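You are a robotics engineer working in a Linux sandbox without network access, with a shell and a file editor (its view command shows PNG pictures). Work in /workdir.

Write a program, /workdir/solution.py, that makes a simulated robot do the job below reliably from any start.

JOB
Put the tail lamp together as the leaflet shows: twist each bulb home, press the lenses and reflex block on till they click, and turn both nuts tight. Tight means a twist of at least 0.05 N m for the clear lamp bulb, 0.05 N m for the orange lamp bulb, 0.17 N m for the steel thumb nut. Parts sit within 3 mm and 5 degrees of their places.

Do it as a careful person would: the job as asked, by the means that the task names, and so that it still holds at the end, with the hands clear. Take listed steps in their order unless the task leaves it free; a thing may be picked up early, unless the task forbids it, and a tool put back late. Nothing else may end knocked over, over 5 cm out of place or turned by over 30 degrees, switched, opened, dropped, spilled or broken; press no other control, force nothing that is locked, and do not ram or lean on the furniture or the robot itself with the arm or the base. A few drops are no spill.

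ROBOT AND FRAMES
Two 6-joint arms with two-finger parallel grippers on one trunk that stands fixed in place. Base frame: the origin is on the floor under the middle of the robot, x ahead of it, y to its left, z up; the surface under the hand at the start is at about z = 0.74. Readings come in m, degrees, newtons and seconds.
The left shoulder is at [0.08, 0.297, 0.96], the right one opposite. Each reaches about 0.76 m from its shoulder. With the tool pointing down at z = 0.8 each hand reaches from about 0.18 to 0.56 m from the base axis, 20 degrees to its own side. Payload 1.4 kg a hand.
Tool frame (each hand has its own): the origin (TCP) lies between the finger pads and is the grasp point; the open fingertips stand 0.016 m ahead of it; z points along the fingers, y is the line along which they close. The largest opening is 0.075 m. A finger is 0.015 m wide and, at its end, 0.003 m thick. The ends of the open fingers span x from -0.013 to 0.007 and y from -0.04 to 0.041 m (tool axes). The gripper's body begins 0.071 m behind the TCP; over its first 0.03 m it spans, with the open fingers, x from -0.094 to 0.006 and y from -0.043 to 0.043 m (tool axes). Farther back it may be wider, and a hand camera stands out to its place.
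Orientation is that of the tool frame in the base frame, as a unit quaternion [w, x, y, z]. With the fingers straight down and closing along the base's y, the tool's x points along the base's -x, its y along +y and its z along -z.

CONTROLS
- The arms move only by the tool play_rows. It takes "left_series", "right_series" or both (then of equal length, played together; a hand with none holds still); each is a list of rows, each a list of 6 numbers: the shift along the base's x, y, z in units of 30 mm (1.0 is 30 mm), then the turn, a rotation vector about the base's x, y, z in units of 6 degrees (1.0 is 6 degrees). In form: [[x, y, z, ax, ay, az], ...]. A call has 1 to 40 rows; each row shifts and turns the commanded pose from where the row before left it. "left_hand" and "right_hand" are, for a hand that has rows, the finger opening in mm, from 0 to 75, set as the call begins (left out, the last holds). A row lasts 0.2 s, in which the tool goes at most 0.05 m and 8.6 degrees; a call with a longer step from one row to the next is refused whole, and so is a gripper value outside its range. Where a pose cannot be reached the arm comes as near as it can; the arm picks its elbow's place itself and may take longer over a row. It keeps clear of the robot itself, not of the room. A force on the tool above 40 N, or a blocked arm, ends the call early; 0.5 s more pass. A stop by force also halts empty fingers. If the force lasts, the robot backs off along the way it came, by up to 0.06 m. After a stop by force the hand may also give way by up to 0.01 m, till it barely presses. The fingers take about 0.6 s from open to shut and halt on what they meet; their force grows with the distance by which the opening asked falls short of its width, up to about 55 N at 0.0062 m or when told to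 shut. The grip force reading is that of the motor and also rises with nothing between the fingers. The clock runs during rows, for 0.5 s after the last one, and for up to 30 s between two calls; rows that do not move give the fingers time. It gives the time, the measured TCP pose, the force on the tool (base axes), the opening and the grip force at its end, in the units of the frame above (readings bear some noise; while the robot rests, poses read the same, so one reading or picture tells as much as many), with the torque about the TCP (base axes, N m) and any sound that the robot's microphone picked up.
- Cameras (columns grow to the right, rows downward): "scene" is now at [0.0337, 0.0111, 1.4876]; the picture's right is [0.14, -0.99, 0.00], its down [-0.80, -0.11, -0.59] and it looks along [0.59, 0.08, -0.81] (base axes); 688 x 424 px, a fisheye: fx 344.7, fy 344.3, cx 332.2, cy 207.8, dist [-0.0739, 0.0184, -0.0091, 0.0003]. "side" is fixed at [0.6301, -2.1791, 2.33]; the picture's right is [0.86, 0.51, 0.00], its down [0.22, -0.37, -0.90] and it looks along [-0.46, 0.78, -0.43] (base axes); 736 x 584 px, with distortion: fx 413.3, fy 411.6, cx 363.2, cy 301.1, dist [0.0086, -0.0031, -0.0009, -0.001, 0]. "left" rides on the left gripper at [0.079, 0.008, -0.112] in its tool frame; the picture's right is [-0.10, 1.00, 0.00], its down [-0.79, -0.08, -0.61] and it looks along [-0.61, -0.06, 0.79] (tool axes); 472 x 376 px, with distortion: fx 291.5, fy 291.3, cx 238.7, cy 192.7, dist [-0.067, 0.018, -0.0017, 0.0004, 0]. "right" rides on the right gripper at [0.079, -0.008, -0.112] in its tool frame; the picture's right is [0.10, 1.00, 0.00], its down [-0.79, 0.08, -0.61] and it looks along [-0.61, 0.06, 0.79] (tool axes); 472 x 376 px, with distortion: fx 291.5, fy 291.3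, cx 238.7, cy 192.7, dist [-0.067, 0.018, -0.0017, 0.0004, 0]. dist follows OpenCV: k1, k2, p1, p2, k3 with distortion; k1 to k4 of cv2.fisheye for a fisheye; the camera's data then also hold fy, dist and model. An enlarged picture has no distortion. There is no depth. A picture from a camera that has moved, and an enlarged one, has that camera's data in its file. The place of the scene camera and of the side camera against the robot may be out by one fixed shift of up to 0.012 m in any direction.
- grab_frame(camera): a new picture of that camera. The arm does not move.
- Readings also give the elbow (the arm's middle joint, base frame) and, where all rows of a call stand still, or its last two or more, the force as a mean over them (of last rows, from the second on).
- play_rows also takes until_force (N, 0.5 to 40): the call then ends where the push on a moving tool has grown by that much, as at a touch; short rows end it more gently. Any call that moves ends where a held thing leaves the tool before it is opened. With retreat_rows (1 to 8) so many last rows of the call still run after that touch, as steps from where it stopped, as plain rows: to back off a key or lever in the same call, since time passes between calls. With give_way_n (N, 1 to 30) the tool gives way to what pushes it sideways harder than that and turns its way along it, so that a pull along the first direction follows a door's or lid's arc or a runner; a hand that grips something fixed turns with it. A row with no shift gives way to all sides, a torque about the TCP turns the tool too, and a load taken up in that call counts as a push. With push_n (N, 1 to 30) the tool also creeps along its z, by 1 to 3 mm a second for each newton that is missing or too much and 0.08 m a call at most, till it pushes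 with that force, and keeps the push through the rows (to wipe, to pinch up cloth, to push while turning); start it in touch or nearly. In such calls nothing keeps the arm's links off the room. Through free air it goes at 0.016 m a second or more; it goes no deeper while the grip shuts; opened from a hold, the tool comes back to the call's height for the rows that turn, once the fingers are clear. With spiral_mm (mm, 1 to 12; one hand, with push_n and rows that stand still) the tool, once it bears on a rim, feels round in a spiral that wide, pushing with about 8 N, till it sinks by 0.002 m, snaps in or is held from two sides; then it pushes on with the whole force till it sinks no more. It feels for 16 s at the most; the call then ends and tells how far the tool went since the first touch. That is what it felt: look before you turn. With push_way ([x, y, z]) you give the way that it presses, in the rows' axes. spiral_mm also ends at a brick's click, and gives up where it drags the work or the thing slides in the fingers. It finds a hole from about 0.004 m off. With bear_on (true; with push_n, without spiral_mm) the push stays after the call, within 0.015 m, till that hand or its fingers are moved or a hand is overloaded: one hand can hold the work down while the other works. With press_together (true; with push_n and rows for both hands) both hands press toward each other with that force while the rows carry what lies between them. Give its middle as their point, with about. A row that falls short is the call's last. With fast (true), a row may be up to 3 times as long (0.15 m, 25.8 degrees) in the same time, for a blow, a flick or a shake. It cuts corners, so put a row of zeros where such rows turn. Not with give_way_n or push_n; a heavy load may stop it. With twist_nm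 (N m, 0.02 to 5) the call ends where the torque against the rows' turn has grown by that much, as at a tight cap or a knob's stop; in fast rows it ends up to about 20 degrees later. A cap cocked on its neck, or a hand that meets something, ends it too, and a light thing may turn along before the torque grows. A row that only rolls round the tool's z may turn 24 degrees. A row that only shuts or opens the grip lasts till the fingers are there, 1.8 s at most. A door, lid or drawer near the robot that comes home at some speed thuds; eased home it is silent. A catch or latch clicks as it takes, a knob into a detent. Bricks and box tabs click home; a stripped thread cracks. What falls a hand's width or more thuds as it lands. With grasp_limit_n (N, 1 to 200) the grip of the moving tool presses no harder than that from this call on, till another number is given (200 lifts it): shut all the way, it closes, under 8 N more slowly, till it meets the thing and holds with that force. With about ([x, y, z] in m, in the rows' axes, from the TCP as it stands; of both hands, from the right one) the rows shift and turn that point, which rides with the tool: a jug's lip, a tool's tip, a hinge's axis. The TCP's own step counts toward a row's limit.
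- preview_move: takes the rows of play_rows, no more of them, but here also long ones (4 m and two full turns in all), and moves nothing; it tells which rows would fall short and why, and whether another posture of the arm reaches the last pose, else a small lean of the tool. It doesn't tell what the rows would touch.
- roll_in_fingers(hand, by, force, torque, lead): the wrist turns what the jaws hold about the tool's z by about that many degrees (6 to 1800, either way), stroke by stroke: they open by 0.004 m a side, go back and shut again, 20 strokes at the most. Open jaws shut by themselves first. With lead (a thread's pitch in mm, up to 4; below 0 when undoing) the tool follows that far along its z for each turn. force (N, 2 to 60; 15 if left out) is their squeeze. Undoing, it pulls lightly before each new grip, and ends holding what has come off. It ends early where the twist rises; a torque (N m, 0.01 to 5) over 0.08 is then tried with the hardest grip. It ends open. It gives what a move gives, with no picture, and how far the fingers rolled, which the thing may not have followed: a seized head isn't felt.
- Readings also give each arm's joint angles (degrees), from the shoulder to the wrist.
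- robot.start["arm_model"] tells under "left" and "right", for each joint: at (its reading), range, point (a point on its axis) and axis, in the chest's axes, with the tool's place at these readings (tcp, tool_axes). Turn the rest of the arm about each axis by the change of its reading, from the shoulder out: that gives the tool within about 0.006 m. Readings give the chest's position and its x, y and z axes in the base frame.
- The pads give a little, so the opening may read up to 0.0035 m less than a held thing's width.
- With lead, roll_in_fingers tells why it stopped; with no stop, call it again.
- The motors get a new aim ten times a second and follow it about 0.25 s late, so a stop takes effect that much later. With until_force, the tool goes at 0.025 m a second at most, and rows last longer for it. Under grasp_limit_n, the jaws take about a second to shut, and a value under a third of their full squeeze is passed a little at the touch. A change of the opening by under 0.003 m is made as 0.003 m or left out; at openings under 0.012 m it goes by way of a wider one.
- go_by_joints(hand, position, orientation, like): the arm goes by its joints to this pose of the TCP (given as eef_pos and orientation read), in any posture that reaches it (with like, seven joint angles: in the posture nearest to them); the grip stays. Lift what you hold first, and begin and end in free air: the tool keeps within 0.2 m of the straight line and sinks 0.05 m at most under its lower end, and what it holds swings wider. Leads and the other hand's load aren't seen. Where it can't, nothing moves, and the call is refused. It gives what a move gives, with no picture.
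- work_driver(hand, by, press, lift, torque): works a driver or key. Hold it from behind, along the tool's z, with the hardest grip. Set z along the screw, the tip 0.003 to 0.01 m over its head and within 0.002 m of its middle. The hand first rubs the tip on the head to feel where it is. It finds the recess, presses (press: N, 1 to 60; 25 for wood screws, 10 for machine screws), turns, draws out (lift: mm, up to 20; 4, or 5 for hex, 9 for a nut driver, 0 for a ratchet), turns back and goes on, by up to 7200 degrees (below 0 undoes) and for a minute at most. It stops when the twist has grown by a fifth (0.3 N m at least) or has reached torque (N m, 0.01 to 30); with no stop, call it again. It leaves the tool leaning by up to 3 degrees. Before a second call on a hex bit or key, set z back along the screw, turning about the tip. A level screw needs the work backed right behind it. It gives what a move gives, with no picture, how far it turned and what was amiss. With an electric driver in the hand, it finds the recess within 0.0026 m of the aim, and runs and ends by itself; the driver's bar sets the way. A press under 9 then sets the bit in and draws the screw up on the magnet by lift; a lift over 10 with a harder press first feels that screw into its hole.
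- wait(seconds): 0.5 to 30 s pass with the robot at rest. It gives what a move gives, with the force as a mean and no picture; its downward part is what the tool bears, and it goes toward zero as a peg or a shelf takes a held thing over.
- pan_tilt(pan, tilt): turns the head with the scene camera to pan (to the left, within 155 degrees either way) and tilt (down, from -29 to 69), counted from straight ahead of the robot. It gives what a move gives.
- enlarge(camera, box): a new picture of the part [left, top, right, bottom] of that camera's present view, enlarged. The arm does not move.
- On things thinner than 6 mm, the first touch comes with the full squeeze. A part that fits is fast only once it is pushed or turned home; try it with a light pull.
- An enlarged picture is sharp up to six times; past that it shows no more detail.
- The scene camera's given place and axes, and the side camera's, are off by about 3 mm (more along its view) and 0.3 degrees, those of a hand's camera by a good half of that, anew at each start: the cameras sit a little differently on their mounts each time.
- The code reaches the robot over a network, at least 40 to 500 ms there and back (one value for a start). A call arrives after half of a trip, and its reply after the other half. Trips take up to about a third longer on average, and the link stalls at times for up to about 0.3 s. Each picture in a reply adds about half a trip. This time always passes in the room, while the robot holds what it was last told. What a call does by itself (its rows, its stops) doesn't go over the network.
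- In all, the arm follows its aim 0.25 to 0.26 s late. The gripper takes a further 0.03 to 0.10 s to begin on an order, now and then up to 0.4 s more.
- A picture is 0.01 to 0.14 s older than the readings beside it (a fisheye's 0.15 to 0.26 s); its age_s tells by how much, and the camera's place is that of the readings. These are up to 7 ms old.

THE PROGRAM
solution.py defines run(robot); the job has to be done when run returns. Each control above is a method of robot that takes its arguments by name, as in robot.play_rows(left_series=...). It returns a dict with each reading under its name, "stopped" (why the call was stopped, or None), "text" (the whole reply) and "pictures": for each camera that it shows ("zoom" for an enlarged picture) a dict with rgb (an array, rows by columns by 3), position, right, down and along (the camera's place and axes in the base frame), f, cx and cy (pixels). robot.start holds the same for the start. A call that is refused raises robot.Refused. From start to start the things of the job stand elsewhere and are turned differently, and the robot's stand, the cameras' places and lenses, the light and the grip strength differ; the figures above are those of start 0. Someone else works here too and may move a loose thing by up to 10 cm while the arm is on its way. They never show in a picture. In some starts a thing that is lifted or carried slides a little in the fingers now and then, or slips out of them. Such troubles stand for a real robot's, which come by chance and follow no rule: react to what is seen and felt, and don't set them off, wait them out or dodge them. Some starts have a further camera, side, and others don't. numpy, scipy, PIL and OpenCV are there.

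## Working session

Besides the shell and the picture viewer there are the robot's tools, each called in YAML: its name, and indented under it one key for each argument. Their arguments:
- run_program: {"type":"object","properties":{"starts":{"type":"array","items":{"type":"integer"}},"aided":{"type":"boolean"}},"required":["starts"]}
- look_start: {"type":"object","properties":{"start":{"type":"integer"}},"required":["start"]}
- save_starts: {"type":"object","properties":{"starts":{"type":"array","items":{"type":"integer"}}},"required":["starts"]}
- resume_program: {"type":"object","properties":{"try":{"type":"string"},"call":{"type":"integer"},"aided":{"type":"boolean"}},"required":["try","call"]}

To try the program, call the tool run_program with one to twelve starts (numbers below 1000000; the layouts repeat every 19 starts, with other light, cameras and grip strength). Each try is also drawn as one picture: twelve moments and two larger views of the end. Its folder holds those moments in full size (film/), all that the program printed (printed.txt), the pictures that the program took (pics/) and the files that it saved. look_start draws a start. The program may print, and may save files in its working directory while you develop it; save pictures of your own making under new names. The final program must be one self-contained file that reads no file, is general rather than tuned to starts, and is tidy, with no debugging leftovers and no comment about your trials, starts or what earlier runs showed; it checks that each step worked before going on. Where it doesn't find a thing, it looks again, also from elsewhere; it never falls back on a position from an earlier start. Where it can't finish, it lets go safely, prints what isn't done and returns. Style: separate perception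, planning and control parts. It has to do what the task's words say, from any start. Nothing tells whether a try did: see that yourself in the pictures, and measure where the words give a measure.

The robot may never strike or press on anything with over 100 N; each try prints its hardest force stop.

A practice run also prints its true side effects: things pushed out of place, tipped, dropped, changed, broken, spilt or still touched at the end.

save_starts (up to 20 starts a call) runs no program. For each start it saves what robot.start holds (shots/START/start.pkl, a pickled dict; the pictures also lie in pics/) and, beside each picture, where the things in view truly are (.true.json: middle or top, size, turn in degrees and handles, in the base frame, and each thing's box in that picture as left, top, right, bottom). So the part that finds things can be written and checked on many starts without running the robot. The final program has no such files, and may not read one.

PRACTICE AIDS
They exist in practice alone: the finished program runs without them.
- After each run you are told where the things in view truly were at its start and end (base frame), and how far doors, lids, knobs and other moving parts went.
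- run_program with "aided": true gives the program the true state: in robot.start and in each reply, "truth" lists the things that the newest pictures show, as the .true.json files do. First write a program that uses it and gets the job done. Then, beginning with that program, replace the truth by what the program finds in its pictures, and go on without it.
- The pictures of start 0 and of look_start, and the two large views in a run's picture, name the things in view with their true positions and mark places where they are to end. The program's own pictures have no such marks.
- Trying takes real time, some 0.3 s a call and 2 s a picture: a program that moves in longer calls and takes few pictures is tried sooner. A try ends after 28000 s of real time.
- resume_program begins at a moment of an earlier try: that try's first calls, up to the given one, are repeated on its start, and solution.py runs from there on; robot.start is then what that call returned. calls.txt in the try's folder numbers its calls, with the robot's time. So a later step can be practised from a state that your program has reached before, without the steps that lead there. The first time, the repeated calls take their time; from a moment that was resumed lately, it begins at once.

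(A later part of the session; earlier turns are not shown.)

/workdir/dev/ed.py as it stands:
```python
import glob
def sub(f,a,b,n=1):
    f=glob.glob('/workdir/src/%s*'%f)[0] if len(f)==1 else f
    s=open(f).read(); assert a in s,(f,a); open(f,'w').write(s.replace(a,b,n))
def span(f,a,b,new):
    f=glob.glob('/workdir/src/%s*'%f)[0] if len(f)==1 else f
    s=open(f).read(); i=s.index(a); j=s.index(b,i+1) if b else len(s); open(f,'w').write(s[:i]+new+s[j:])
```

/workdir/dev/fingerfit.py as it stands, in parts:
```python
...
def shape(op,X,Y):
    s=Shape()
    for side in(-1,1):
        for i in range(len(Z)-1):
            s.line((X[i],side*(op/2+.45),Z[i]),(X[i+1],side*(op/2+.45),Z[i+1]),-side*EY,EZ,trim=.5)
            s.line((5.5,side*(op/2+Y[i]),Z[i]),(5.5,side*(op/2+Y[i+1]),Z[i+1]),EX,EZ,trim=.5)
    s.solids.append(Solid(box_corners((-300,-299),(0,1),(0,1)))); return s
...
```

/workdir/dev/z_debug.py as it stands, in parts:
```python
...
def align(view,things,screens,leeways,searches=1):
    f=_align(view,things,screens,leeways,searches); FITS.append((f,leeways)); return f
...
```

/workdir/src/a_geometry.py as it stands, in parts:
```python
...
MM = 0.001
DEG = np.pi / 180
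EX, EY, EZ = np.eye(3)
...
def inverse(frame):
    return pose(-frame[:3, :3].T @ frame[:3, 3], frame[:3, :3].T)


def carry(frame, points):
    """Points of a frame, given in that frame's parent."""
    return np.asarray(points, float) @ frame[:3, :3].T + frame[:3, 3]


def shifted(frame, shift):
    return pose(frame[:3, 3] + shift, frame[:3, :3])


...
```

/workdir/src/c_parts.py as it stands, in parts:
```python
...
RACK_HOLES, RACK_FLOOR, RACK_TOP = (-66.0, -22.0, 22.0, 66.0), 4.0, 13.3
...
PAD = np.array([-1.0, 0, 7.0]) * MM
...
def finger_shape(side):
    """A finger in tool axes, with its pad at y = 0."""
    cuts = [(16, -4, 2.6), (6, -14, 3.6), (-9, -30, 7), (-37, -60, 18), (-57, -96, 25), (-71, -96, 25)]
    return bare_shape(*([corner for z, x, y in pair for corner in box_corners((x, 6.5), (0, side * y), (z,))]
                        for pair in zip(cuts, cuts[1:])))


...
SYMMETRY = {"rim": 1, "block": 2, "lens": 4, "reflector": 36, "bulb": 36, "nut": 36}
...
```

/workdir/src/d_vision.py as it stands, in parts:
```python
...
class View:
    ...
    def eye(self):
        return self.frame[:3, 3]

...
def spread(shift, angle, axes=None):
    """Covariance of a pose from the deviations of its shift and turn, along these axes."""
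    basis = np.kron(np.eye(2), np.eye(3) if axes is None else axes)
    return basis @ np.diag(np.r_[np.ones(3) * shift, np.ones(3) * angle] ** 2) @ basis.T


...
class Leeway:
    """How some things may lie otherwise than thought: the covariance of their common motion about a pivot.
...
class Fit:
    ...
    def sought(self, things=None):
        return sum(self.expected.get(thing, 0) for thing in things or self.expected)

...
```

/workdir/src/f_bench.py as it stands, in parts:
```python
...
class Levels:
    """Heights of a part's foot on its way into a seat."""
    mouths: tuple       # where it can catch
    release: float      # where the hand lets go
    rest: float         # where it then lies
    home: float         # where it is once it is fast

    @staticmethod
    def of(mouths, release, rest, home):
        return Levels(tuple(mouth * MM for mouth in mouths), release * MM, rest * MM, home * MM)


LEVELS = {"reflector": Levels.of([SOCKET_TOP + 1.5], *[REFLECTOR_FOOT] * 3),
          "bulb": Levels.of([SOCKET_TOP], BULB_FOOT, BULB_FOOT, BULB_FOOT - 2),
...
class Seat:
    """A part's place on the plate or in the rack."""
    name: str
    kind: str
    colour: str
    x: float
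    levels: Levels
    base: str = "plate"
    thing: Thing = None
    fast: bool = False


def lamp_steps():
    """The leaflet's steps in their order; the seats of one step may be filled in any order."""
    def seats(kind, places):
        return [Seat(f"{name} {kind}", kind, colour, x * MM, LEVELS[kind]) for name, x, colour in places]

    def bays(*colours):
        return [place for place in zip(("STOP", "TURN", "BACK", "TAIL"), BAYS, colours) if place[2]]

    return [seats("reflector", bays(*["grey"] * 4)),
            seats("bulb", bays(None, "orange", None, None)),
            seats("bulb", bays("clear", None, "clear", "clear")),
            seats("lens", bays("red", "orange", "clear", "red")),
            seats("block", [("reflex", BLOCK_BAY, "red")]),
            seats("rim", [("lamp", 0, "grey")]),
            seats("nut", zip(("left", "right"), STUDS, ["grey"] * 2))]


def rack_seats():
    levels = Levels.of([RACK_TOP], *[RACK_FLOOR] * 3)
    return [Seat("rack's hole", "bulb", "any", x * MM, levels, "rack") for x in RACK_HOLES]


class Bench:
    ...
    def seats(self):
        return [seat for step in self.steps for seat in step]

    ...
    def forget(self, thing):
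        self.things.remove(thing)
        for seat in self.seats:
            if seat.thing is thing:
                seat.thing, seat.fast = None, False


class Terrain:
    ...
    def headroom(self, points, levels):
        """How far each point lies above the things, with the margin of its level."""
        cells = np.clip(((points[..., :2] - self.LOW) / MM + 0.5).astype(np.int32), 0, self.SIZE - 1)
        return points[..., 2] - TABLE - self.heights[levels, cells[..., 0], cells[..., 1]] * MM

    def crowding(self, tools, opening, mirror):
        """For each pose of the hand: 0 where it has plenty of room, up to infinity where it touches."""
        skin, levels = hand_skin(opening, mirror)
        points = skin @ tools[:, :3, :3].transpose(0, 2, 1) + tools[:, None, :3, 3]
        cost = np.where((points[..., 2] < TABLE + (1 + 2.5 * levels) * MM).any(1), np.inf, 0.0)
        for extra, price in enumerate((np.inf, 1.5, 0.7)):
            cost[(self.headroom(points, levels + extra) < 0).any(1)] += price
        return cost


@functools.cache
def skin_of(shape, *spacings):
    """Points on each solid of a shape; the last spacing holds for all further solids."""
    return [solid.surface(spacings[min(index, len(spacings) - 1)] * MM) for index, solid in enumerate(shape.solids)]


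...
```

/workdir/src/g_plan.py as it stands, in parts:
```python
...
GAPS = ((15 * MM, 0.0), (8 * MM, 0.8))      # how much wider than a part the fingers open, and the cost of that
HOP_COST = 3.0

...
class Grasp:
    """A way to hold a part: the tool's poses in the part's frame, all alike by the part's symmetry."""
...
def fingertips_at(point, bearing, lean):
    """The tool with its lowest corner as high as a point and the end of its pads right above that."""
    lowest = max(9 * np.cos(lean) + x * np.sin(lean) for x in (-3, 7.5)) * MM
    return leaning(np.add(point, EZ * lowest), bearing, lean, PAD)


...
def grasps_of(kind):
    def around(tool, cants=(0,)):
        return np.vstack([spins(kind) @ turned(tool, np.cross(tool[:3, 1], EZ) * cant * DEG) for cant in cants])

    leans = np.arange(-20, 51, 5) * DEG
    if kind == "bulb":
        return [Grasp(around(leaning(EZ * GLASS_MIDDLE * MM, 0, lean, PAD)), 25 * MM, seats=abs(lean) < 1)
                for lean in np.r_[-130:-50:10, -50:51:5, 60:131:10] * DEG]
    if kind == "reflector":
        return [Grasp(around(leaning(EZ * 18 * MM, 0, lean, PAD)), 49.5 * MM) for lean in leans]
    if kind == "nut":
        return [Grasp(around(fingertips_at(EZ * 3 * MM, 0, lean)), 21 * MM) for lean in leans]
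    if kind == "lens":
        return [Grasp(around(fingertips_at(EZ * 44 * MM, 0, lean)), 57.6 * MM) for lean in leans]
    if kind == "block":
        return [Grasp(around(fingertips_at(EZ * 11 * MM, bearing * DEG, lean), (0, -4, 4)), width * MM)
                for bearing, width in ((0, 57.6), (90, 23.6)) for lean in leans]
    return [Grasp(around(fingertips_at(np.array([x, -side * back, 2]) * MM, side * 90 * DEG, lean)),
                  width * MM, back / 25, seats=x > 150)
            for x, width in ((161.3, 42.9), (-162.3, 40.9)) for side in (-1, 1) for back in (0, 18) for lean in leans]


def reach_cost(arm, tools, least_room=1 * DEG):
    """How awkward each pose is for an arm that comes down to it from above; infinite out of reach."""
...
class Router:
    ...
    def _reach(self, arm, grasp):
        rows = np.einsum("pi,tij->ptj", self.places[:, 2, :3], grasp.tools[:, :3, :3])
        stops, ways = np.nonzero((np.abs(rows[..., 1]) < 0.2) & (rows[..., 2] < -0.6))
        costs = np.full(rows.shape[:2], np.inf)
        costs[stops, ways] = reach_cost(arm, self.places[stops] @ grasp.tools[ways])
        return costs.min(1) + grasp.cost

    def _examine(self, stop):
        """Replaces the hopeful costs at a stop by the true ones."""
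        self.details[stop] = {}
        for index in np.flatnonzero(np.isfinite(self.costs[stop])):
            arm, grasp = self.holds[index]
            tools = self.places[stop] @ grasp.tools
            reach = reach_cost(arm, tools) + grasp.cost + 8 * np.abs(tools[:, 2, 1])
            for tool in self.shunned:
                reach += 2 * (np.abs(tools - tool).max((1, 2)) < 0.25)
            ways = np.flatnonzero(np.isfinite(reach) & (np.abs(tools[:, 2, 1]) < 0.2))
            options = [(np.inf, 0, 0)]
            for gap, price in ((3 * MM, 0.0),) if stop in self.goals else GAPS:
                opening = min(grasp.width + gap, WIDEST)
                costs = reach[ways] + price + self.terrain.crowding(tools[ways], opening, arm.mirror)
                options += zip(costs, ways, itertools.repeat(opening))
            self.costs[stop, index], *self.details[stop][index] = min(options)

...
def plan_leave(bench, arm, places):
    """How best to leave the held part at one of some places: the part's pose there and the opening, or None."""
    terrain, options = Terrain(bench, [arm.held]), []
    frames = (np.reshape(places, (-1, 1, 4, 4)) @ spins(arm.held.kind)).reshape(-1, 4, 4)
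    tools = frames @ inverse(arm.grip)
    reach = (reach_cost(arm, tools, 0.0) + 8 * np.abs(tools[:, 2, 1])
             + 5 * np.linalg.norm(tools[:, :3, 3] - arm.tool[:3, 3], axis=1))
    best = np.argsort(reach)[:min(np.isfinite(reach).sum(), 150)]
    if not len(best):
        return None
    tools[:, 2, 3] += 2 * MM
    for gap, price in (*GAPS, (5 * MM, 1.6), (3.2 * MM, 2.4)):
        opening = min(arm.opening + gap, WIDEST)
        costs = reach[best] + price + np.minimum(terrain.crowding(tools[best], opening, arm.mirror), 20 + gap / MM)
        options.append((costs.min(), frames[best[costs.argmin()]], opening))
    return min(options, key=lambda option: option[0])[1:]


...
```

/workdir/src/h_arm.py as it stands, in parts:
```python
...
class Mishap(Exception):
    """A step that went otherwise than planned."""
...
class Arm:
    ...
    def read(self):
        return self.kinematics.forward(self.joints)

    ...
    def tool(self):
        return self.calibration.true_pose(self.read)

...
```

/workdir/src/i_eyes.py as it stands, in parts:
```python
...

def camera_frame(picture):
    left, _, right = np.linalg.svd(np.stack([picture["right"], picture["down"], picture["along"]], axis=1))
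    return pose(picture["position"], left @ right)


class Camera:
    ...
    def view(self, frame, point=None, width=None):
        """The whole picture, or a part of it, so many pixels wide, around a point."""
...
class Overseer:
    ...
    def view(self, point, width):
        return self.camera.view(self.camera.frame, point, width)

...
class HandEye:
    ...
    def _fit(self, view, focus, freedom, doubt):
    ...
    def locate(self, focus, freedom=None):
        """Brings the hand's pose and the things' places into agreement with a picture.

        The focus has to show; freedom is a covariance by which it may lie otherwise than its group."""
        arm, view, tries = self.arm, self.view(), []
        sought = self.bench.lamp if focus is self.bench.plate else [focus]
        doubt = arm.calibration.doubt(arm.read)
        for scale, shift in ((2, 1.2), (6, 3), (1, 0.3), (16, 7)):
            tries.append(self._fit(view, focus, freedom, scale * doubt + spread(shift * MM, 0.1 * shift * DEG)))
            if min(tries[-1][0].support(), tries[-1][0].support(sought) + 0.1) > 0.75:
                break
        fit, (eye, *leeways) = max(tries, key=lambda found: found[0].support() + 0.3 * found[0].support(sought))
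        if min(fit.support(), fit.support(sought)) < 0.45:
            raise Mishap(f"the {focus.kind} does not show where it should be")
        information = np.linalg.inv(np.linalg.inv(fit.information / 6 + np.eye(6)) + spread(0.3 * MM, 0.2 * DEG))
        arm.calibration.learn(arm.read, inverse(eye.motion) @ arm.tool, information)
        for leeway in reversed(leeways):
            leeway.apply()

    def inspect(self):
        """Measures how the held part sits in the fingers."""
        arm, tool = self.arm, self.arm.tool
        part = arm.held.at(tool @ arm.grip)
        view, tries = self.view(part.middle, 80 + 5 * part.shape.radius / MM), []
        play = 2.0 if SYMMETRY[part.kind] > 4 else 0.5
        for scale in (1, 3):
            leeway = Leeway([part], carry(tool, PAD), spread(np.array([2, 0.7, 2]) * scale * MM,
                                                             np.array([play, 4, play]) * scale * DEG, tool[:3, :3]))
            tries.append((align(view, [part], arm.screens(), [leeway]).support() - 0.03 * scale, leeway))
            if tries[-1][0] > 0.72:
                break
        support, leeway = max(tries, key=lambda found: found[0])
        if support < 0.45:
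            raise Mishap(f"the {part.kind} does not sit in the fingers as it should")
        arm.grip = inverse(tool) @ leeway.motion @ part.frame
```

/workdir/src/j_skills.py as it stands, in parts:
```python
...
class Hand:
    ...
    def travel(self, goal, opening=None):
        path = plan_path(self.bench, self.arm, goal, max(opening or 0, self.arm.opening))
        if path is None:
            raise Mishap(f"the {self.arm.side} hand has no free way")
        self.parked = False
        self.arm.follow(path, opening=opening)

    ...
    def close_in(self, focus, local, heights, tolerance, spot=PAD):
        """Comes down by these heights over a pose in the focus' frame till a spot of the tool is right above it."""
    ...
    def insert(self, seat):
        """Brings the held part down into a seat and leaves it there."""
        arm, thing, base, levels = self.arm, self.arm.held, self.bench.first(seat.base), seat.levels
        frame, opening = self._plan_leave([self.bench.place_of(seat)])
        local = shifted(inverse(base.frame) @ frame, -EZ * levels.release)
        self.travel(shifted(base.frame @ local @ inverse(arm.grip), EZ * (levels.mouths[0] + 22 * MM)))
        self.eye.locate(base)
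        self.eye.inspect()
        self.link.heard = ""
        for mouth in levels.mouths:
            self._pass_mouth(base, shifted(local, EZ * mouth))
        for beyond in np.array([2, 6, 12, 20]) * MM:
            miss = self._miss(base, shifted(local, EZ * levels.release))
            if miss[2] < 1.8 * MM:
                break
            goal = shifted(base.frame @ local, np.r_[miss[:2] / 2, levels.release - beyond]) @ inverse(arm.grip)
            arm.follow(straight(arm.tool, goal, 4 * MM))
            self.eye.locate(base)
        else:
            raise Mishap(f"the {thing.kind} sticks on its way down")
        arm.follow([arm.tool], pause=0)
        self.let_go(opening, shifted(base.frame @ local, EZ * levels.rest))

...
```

View /workdir/view/a.png

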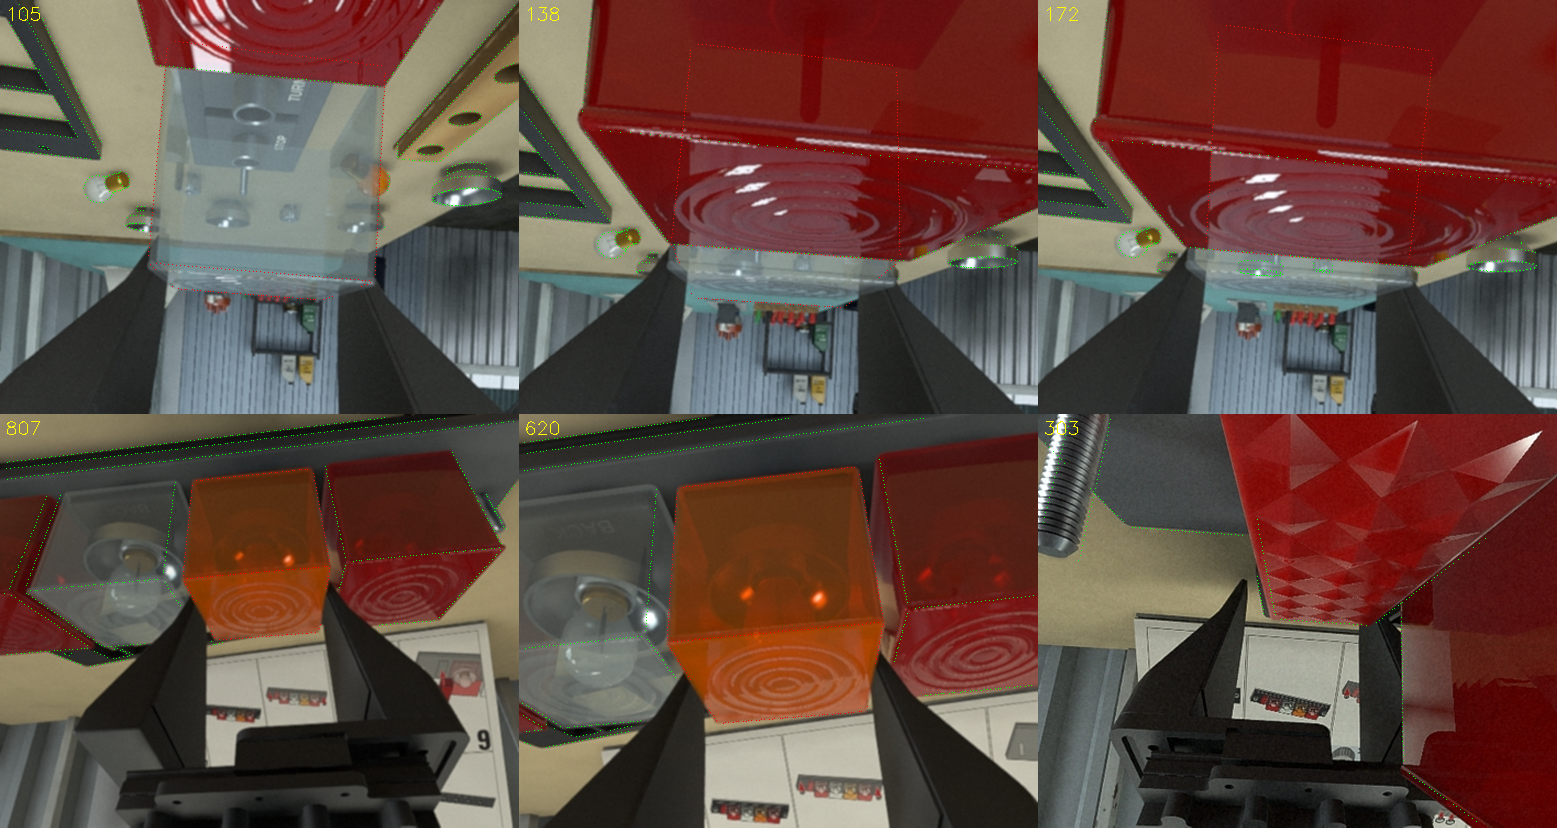

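```bash
cd /workdir && cat dev/plan_test.py dev/survey_test.py dev/lib.py dev/draw.py
```

```text
exec(open('/workdir/dev/lib.py').read())
class A:
    def __init__(s,side): s.side=side; s.kinematics=Kinematics(side); s.mirror=s.kinematics.mirror; s.solve=s.kinematics.solve; s.forward=s.kinematics.forward
def lean(T): return round(float(np.arctan2(-T[2,0],-T[2,2])/DEG))
def bench_of(s):
    W=pickle.load(open(f'/workdir/data/w{s}.pkl','rb')); b=Bench(); b.table=W['table']; b.leaflet=W['leaflet']; b.things=[Thing(k,SHAPES[k],F,colour=c) for k,c,F in W['things']]; return b
arms=[A(s) for s in SIDES]
if __name__=='__main__':
  for s in [int(a) for a in sys.argv[1:]] or range(19):
    b=bench_of(s); out=[]; t0=time.time(); n=0; tm=0
    for step in b.steps:
        out.append('|'+step[0].kind[:3])
        while any(not x.thing for x in step):
            t1=time.time(); h=plan_hop(b,arms,[x for x in step if not x.thing]); tm=max(tm,time.time()-t1)
            if h is None:
                out.append('NONE')
                x=[x for x in step if not x.thing][0]; c=[t for t in b.loose if (t.kind,t.colour)==(x.kind,x.colour)]
                if not c: break
                t=c[0]; t.frame=b.place_of(x)
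            else:
                n+=1; t=h.thing; x=h.seat; out.append('%s%d>%d%s'%(h.arm.side[0].upper(),lean(t.frame@h.take),lean(h.place@h.leave),'t' if not x else 'k' if x.base=='rack' else '(%.0f)'%(h.cost-3))); t.frame=h.place
            if x and x.base=='plate':
                x.thing=t
                if t.kind in('bulb','nut'):
                    if t.kind=='nut': t.frame=shifted(t.frame,-EZ*.006)
                    k=plan_stroke(b,arms,t,.033 if t.kind=='bulb' else .029,(100 if t.kind=='bulb' else 200)*DEG); out[-1]+='~%s%d/%d'%(k.arm.side[0],round((k.start-k.end)/DEG),round(k.lean/DEG)) if k else '~NONE'
                if t.kind in('lens','block'):
                    k=plan_press(b,arms,t,carry(t.frame,EZ*t.shape.corners[:,2].max())); out[-1]+='!%s%d'%(k[0].side[0],lean(k[1])) if k else '!NONE'
    print(s,'%.0fs/%.0f'%(time.time()-t0,tm),n,*out,flush=True)
exec(open('/workdir/dev/lib.py').read())
ims=[]
for s in [int(a) for a in sys.argv[1:]] or SETS:
    D=load(s); T=[r for r in D['R'] if r['tag']=='tile']; F=cam_frame(D['R'][0]['pic']); tr=pickle.load(open(f'data/t{s}.pkl','rb')); t0=time.time()
    c=Chart([View(r['pic'],F) for r in T],(.12,-.85),(1.0,.7)); table=c.table_outline(); leaf=c.leaflet_outline(table); f=Finder(c,table,leaf,[]); out=[]; E=[]
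    for k,col in INVENTORY:
        r=f.find(k,col)
        if r is None or r[1]<.5: out.append('MISS-%s(%.2f)'%(k,r[1] if r else 0)); continue
        t,sc=r; f.known.append(t)
        cand=[x for x in tr if x['name'].endswith(k) and (k not in('lens','bulb') or x['name'].startswith(col))]
        e=min((t.middle[:2]-x['centre'][:2] for x in cand),key=np.linalg.norm) if cand else np.zeros(2)
        out.append('%s%d%s'%(k[:2],sc*100,'?' if np.linalg.norm(e)>.03 else ''))
        if cand and np.linalg.norm(e)<.03: E.append(e)
    dt=time.time()-t0
    extra=[(k,f.find(k,col)) for k,col in sorted(set(INVENTORY)) if k not in('plate','rim','rack')]
    print(s,'%.1fs'%dt,*out,np.mean(E,0)*1e3,np.std(E,0)*1e3,'false',[(k,round(float(r[1]),2),(r[0].middle[:2]*1e3).round().tolist()) for k,r in extra if r and r[1]>.4])
    pickle.dump(dict(things=[(t.kind,t.colour,shifted(t.frame,np.r_[-np.mean(E,0),0])) for t in f.known],table=table-np.mean(E,0),leaflet=leaf-np.mean(E,0)),open(f'data/w{s%19}.pkl','wb'))
    im=overlay(c,f.known); cv2.polylines(im,[c.project(np.c_[o,np.full(len(o),.74)])[0].astype(np.int32) for o in (table,leaf)],True,(255,0,0),2); ims.append(im)
cv2.imwrite('view/a.png',ims[-1] if len(ims)<4 else grid([cv2.resize(i[:780],None,fx=.3,fy=.3,interpolation=cv2.INTER_AREA) for i in ims],4))
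import os; os.environ['OMP_NUM_THREADS']='1'; os.environ['OPENBLAS_NUM_THREADS']='1'
import glob,pickle,time,sys,json
for f in sorted(glob.glob('/workdir/src/*.py')): exec(compile(open(f).read(),f,'exec'))
np.set_printoptions(precision=1,suppress=True,linewidth=200)
cv2.setNumThreads(1)
def cam_frame(p):
    U,_,V=np.linalg.svd(np.stack([p['right'],p['down'],p['along']],1)); return pose(p['position'],U@V)
def read_pose(r,s):
    w,x,y,z=r[s+'_orientation']; return pose(r[s+'_eef_pos'],Rotation.from_quat([x,y,z,w]).as_matrix())
SETS=[*range(19,37),56]
def load(s): return pickle.load(open(f'/workdir/data/s{s}.pkl','rb'))
def overlay(view,things,screens=(),k=1,colour=(0,255,0),im=None):
    if im is None: im=cv2.resize(np.ascontiguousarray(view.rgb[...,::-1]).astype(np.uint8),None,fx=k,fy=k,interpolation=cv2.INTER_CUBIC if k>1 else cv2.INTER_AREA)
    o=Outline(view,things,screens)
    for p in (view.project(o.points)[0]+.5)*k-.5: cv2.circle(im,(int(round(p[0])),int(round(p[1]))),0 if k<2 else 1,colour,-1)
    return im
def grid(ims,cols):
    H=max(i.shape[0] for i in ims); W=max(i.shape[1] for i in ims); M=np.zeros((-(-len(ims)//cols)*H,cols*W,3),np.uint8)
    for k,i in enumerate(ims): M[k//cols*H:k//cols*H+i.shape[0],k%cols*W:k%cols*W+i.shape[1]]=i
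    return M
exec(open('/workdir/dev/plan_test.py').read().split("if __name__")[0])
COL=dict(grey=(110,110,110),red=(30,30,220),orange=(0,140,255),clear=(255,220,180),wood=(40,90,140))
def draw(b,k=.42,extra=()):
    im=np.full((int(900*k),int(1300*k),3),255,np.uint8)
    P=lambda p:(np.array([.62,.92])-np.asarray(p)[...,1::-1])*1000*k
    cv2.fillPoly(im,[P(b.table).astype(np.int32)],(200,225,235)); cv2.fillPoly(im,[P(b.leaflet).astype(np.int32)],(250,250,250))
    for y in (.3,-.3):
        for r in (.48,.63): cv2.circle(im,P([.06,y]).astype(int).tolist(),int(r*1000*k),(0,180,0),1)
    for t in sorted([*b.things,*extra],key=lambda t:t.corners[:,2].max()):
        for s in t.shape.solids:
            h=cv2.convexHull(P(carry(t.frame,s.corners)).astype(np.int32)); cv2.fillConvexPoly(im,h,COL[t.colour]); cv2.polylines(im,[h],True,(0,0,0),1)
    return im
if __name__=='__main__':
    ims=[]
    for s in [int(a) for a in sys.argv[1:]]:
        im=draw(bench_of(s)); cv2.putText(im,str(s),(5,25),0,.9,(0,0,0),2); ims.append(im)
    cv2.imwrite('view/a.png',grid(ims,3))
```

```bash
cd /workdir && cat > /tmp/e.py <<'E'
exec(open('/workdir/dev/ed.py').read())
sub('c','cuts = [(16, -4, 2.6), (6, -14, 3.6), (-9, -30, 7), (-37, -60, 18),','cuts = [(16, -4, 3), (6, -14, 5.5), (-9, -30, 9.5), (-37, -60, 18.5),')
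sub('f','''    mouths: tuple       # where it can catch
''','''    entry: float        # where it is lined up, above all that stands around
    mouths: tuple       # where it can catch
''')
sub('f','''    def of(mouths, release, rest, home):
        return Levels(tuple''','''    def of(entry, mouths, release, rest, home):
        return Levels(entry * MM, tuple''')
for k,e in (('reflector',56),('bulb',56),('lens',80),('block',62),('rim',90),('nut',60)):
    sub('f','"%s": Levels.of('%k,'"%s": Levels.of(%d, '%(k,e))
sub('f','Levels.of([RACK_TOP]','Levels.of(35, [RACK_TOP]')
sub('f','''            seats("lens", bays("red", "orange", "clear", "red")),
''','''            seats("lens", bays(None, "orange", "clear", None)),     # inner ones first, for the fingers' sake
            seats("lens", bays("red", None, None, "red")),
''')
sub('f','''    fast: bool = False
''','''    fast: bool = False
    clicked: bool = False
''')
sub('f','seat.thing, seat.fast = None, False','seat.thing, seat.fast, seat.clicked = None, False, False')
sub('f','''        return cost

''','''        return cost

    def blinds(self, tools):
        """For each pose of the hand, whether something stands between its camera and its fingertips."""
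        sight = np.linspace([64, 0, -86], [21, 0, -14], 12) * MM
        return (self.headroom(sight @ tools[:, :3, :3].transpose(0, 2, 1) + tools[:, None, :3, 3], 2) < 0).any(1)

''')
sub('g','''        return [Grasp(around(fingertips_at(EZ * 44 * MM, 0, lean)), 57.6 * MM) for lean in leans]''',
'''        return [Grasp(around(fingertips_at(EZ * height * MM, 0, lean)), 57.6 * MM, cost)
                for height, cost in ((36, 0.0), (45, 0.5)) for lean in np.r_[leans, 55 * DEG, 60 * DEG]]''')
sub('g','(rows[..., 2] < -0.6)','(rows[..., 2] < -0.45)')
sub('g','''            reach = reach_cost(arm, tools) + grasp.cost + 8 * np.abs(tools[:, 2, 1])
''','''            reach = (reach_cost(arm, tools) + grasp.cost + 8 * np.abs(tools[:, 2, 1])
                     + self.terrain.blinds(tools) * (BLIND_COST if self.seats[stop] else 1.0))
''')
sub('g','((3 * MM, 0.0),) if stop in self.goals','((5 * MM, 0.0),) if stop in self.goals')
sub('g','HOP_COST = 3.0','HOP_COST, BLIND_COST = 3.0, 5.0')
sub('g','''+ 8 * np.abs(tools[:, 2, 1])
             + 5''','''+ 8 * np.abs(tools[:, 2, 1]) + BLIND_COST * terrain.blinds(tools)
             + 5''')
sub('g','(*GAPS, (5 * MM, 1.6), (3.2 * MM, 2.4))','(*GAPS, (5 * MM, 1.6))')
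sub('j','''        self.travel(shifted(base.frame @ local @ inverse(arm.grip), EZ * (levels.mouths[0] + 22 * MM)))
        self.eye.locate(base)
        self.eye.inspect()
        self.link.heard = ""
''','''        self.travel(shifted(base.frame @ local @ inverse(arm.grip), EZ * levels.entry))
        self.eye.locate(base)
        self.eye.inspect()
        self.close_in(base, local @ inverse(arm.grip), [levels.entry - 3 * MM], 3 * MM, arm.grip[:3, 3])
''')
span('i','        for scale, shift in ((2, 1.2)','        information = ','''        for scale, shift in ((2, 1.2), (6, 3), (1, 0.3), (16, 7)):
            fit, leeways = self._fit(view, focus, freedom, scale * doubt + spread(shift * MM, 0.1 * shift * DEG))
            shown = fit.support(sought if fit.sought(sought) > FEW_POINTS else None)
            tries.append((fit.support() + 0.3 * shown - 0.004 * shift, min(fit.support(), shown), fit, leeways))
            if min(fit.support(), shown + 0.1) > 0.75:
                break
        _, support, fit, (eye, *leeways) = max(tries, key=lambda found: found[0])
        if support < 0.45:
            raise Mishap(f"the {focus.kind} does not show where it should be")
''')
sub('i','''

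def camera_frame''','''
FEW_POINTS = 20     # a thing with fewer edge points in sight counts as hidden


def camera_frame''')
span('i','        view, tries = self.view(part.middle',None,'''        view, tries = self.view(part.middle, 80 + 5 * part.shape.radius / MM), []
        screens = arm.screens() + [thing for thing in self.bench.fitted if thing.kind in ("lens", "block")]
        play = 2.0 if SYMMETRY[part.kind] > 4 else 0.5
        for scale, distrust in ((0.4, 0.0), (1, 0.05), (3, 0.12), (7, 0.2)):
            leeway = Leeway([part], carry(tool, PAD), spread(np.array([2, 0.7, 2]) * scale * MM,
                                                             np.array([play, 4, play]) * scale * DEG, tool[:3, :3]))
            fit = align(view, [part], screens, [leeway])
            if not tries and fit.sought() < 2 * FEW_POINTS:
                return
            tries.append((fit.support() - distrust, leeway))
            if tries[-1][0] > 0.76:
                break
        support, leeway = max(tries, key=lambda found: found[0])
        if support < 0.42:
            raise Mishap(f"the {part.kind} does not sit in the fingers as it should")
        arm.grip = inverse(tool) @ leeway.motion @ part.frame
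''')
E
python /tmp/e.py && sed -i 's/if r is None or r\[1\]<.5:/if r[1]<.5:/' dev/survey_test.py && (python dev/survey_test.py 19 20 21 22 23 24 25 26 27 > /tmp/s1 & python dev/survey_test.py 28 29 30 31 32 33 34 35 36 56 > /tmp/s2; wait; grep -o "^[0-9]*\|MISS[^ ]*\|[a-z]*[0-9]*?" /tmp/s1 /tmp/s2 -h | tr '\n' ' '); echo; sed -i "s/out.append('|'+step\[0\].kind\[:3\])/out.append('|'+step[0].kind[:2])/" dev/plan_test.py; (python dev/plan_test.py 0 1 2 3 4 5 6 7 8 > /tmp/p1 & python dev/plan_test.py 9 10 11 12 13 14 15 16 17 18 > /tmp/p2; wait; cat /tmp/p1 /tmp/p2 | sed -E 's/\([0-9]\)//g; s/![lr][0-9-]+//g; s/(~[lr][0-9]+)\/[0-9]+/\1/g; s/~[lr]10[04]//g')
```

```text
19 nu82? 20 nu89? 21 nu84? 22 nu88? 23 nu88? 24 25 nu91? 26 nu91? 27 nu88? 28 nu91? 29 MISS-reflector(0.48) nu91? 30 nu86? 31 nu89? 32 nu90? 33 34 nu91? 35 MISS-bulb(0.28) nu87? 36 nu91? 56 nu88? 
0 15s/4 16 |re L15>15 L20>20 L25>25 L30>30 |bu L40>-40 |bu L40>-40 L45>-35 L35>-45 |le R40>40 R10>10t L35>35 |le R-20>-20 R35>35t L35>35 |bl R35>35 |ri R45>45 |nu NONE~NONE NONE~NONE
1 16s/4 17 |re L20>20 R20>20 L40>40 L45>45 |bu R0>0t R-35>45 |bu L40>-40 L-35>45 R30>-50 |le R25>25 R5>5t L35>35 |le R30>30 R40>40t L-10>-10 |bl R15>15 |ri R30>30 |nu NONE~NONE NONE~NONE
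2 20s/5 17 |re R25>25 L30>30 L40>40 L50>50 |bu R10>10t R-35>45 |bu R40>-40 L40>-40 R10>10t R-35>45 |le R20>20 R35>35 |le R-5>-5 R30>30t L50>50 |bl R35>35 |ri R30>30 |nu NONE~NONE NONE~NONE
3 16s/4 12 |re R30>30 L30>30 L40>40 L50>50 |bu NONE~l80 |bu R-30>50 L40>-40 R0>0t R-35>45~r96 |le R35>35 NONE |le R60>60 NONE |bl R45>45 |ri R45>45 |nu NONE~NONE NONE~NONE
4 16s/4 15 |re L20>20 L20>20 L30>30 L35>35 |bu NONE |bu L40>-40 R40>-40 L40>-40 |le R35>35 R5>5t L-20>-20 |le R35>35 R40>40t L-15>-15 |bl R25>25 |ri R35>35 |nu NONE~NONE NONE~NONE
5 18s/4 18 |re L15>15 L20>20 L25>25 L40>40 |bu L40>-40 |bu R40>-40 R10>10t L40>-40 L40>40t L-35>45 |le R40>40 R5>5t L-20>-20 |le R40>40 R35>35t L25>25 |bl R35>35 |ri R40>40 |nu NONE~NONE NONE~NONE
6 15s/4 17 |re R15>15 R20>20 L20>20 L30>30 |bu L40>-40 |bu L40>-40 L-35>45 R-30>50 |le R25>25 R40>40 |le R-10>-10 R35>35t L-15>-15 |bl R35>35 |ri L40>40t R5>5t R15>15 |nu NONE~NONE NONE~NONE
7 19s/4 18 |re L15>15 R20>20 L20>20 L25>25 |bu R0>0t L40>-40 |bu L35>-45 R-30>50 R20>20t L40>-40 |le R30>30 R20>20t L-20>-20 |le R25>25 R45>45t L-10>-10 |bl R25>25 |ri R40>40 |nu NONE~NONE NONE~NONE
8 16s/4 13 |re R25>25 L35>35 L40>40 L50>50 |bu L0>0t L-35>45~r76 |bu L45>-35~l96 R50>-30 R0>0t R-35>45~r96 |le R35>35 NONE |le NONE NONE |bl R45>45 |ri R45>45 |nu NONE~NONE NONE~NONE
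9 16s/3 15 |re L30>30 L35>35 L45>45 L50>50 |bu R-10>-10t R-30>50~l92 |bu L40>-40~l96 L-35>45~r80 L10>10t L-30>50 |le R40>40 L60>60(10) |le R10>10t L60>60 NONE |bl NONE |ri R45>45 |nu NONE~NONE NONE~NONE
10 17s/4 15 |re L15>15 L30>30 R40>40 NONE |bu L35>-45 |bu R35>-45 R-35>45~r88 R30>30t R-35>45~r68 |le R35>35 R15>15t L40>40 |le R60>60t L20>20 NONE |bl NONE!NONE |ri L5>5t R50>50 |nu NONE~NONE NONE~NONE
11 24s/6 15 |re R0>0 R20>20 R30>30 R40>40 |bu R0>0t R45>-35 |bu R40>-40 R45>-35 NONE |le R5>5 R50>50t R0>0 |le R0>0 R0>0 |bl R25>25 |ri R20>20 |nu NONE~NONE NONE~NONE
12 21s/5 18 |re L20>20 L30>30 L35>35 L45>45 |bu R0>0t L40>-40~l96 |bu L35>-45 L-30>50 R0>0t R-35>45 |le R35>35 R0>0t L-20>-20 |le R-20>-20 R25>25t L-20>-20 |bl R35>35 |ri R40>40 |nu NONE~NONE NONE~NONE
13 17s/4 15 |re R0>0 R35>35 L40>40 L40>40t R20>20 |bu R0>0t R40>-40 |bu R35>-45 R35>-45 NONE |le R5>5 R10>10 |le R5>5 R30>30 |bl R35>35 |ri R30>30 |nu NONE~NONE NONE~NONE
14 16s/4 17 |re L25>25 L35>35 L45>45 L50>50 |bu R20>20t R-35>45 |bu L-35>45 R35>-45 R0>0t R-30>50 |le R20>20 R35>35 |le R0>0 R15>15t L45>45 |bl R45>45 |ri R35>35 |nu NONE~NONE NONE~NONE
15 25s/5 16 |re R10>10 R25>25 R25>25 R40>40 |bu R40>-40 |bu L-35>45 R0>0t R40>-40 R0>0t R-35>45 |le R0>0 R5>5 |le R10>10 R40>40 |bl R20>20 |ri R20>20 |nu NONE~NONE NONE~NONE
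16 12s/3 11 |re L30>30 R35>35 L40>40 L45>45 |bu L0>0t L-35>45~l84 |bu R-30>50~r92 NONE NONE |le L45>45 R60>60 |le R60>60 NONE |bl R35>35 |ri NONE |nu NONE~NONE NONE~NONE
17 22s/4 18 |re L20>20 L30>30 L35>35 L45>45 |bu R30>-50 |bu L40>-40 L0>0t R40>-40 R0>0t R-35>45~r96 |le R25>25 R0>0t L45>45 |le R30>30 R55>55t L-20>-20 |bl R35>35 |ri R40>40 |nu NONE~NONE NONE~NONE
18 16s/4 15 |re L10>10 L20>20 L25>25 L40>40 |bu R40>-40 |bu L40>-40 L35>-45 L40>-40k R5>5 |le R15>15 R15>15 |le R25>25 R30>30 |bl R35>35 |ri R20>20 |nu NONE~NONE NONE~NONE
```

```bash
cd /workdir && sed -i "s/if t.kind=='nut': t.frame=shifted(t.frame,-EZ\*.006)/pass/; s/^                x.thing=t$/                x.thing=t; t.frame=b.place_of(x,x.levels.home)/" dev/plan_test.py && python dev/draw.py 3 8 9 16 10 4 11 13 17
```

```text
(no output)
```

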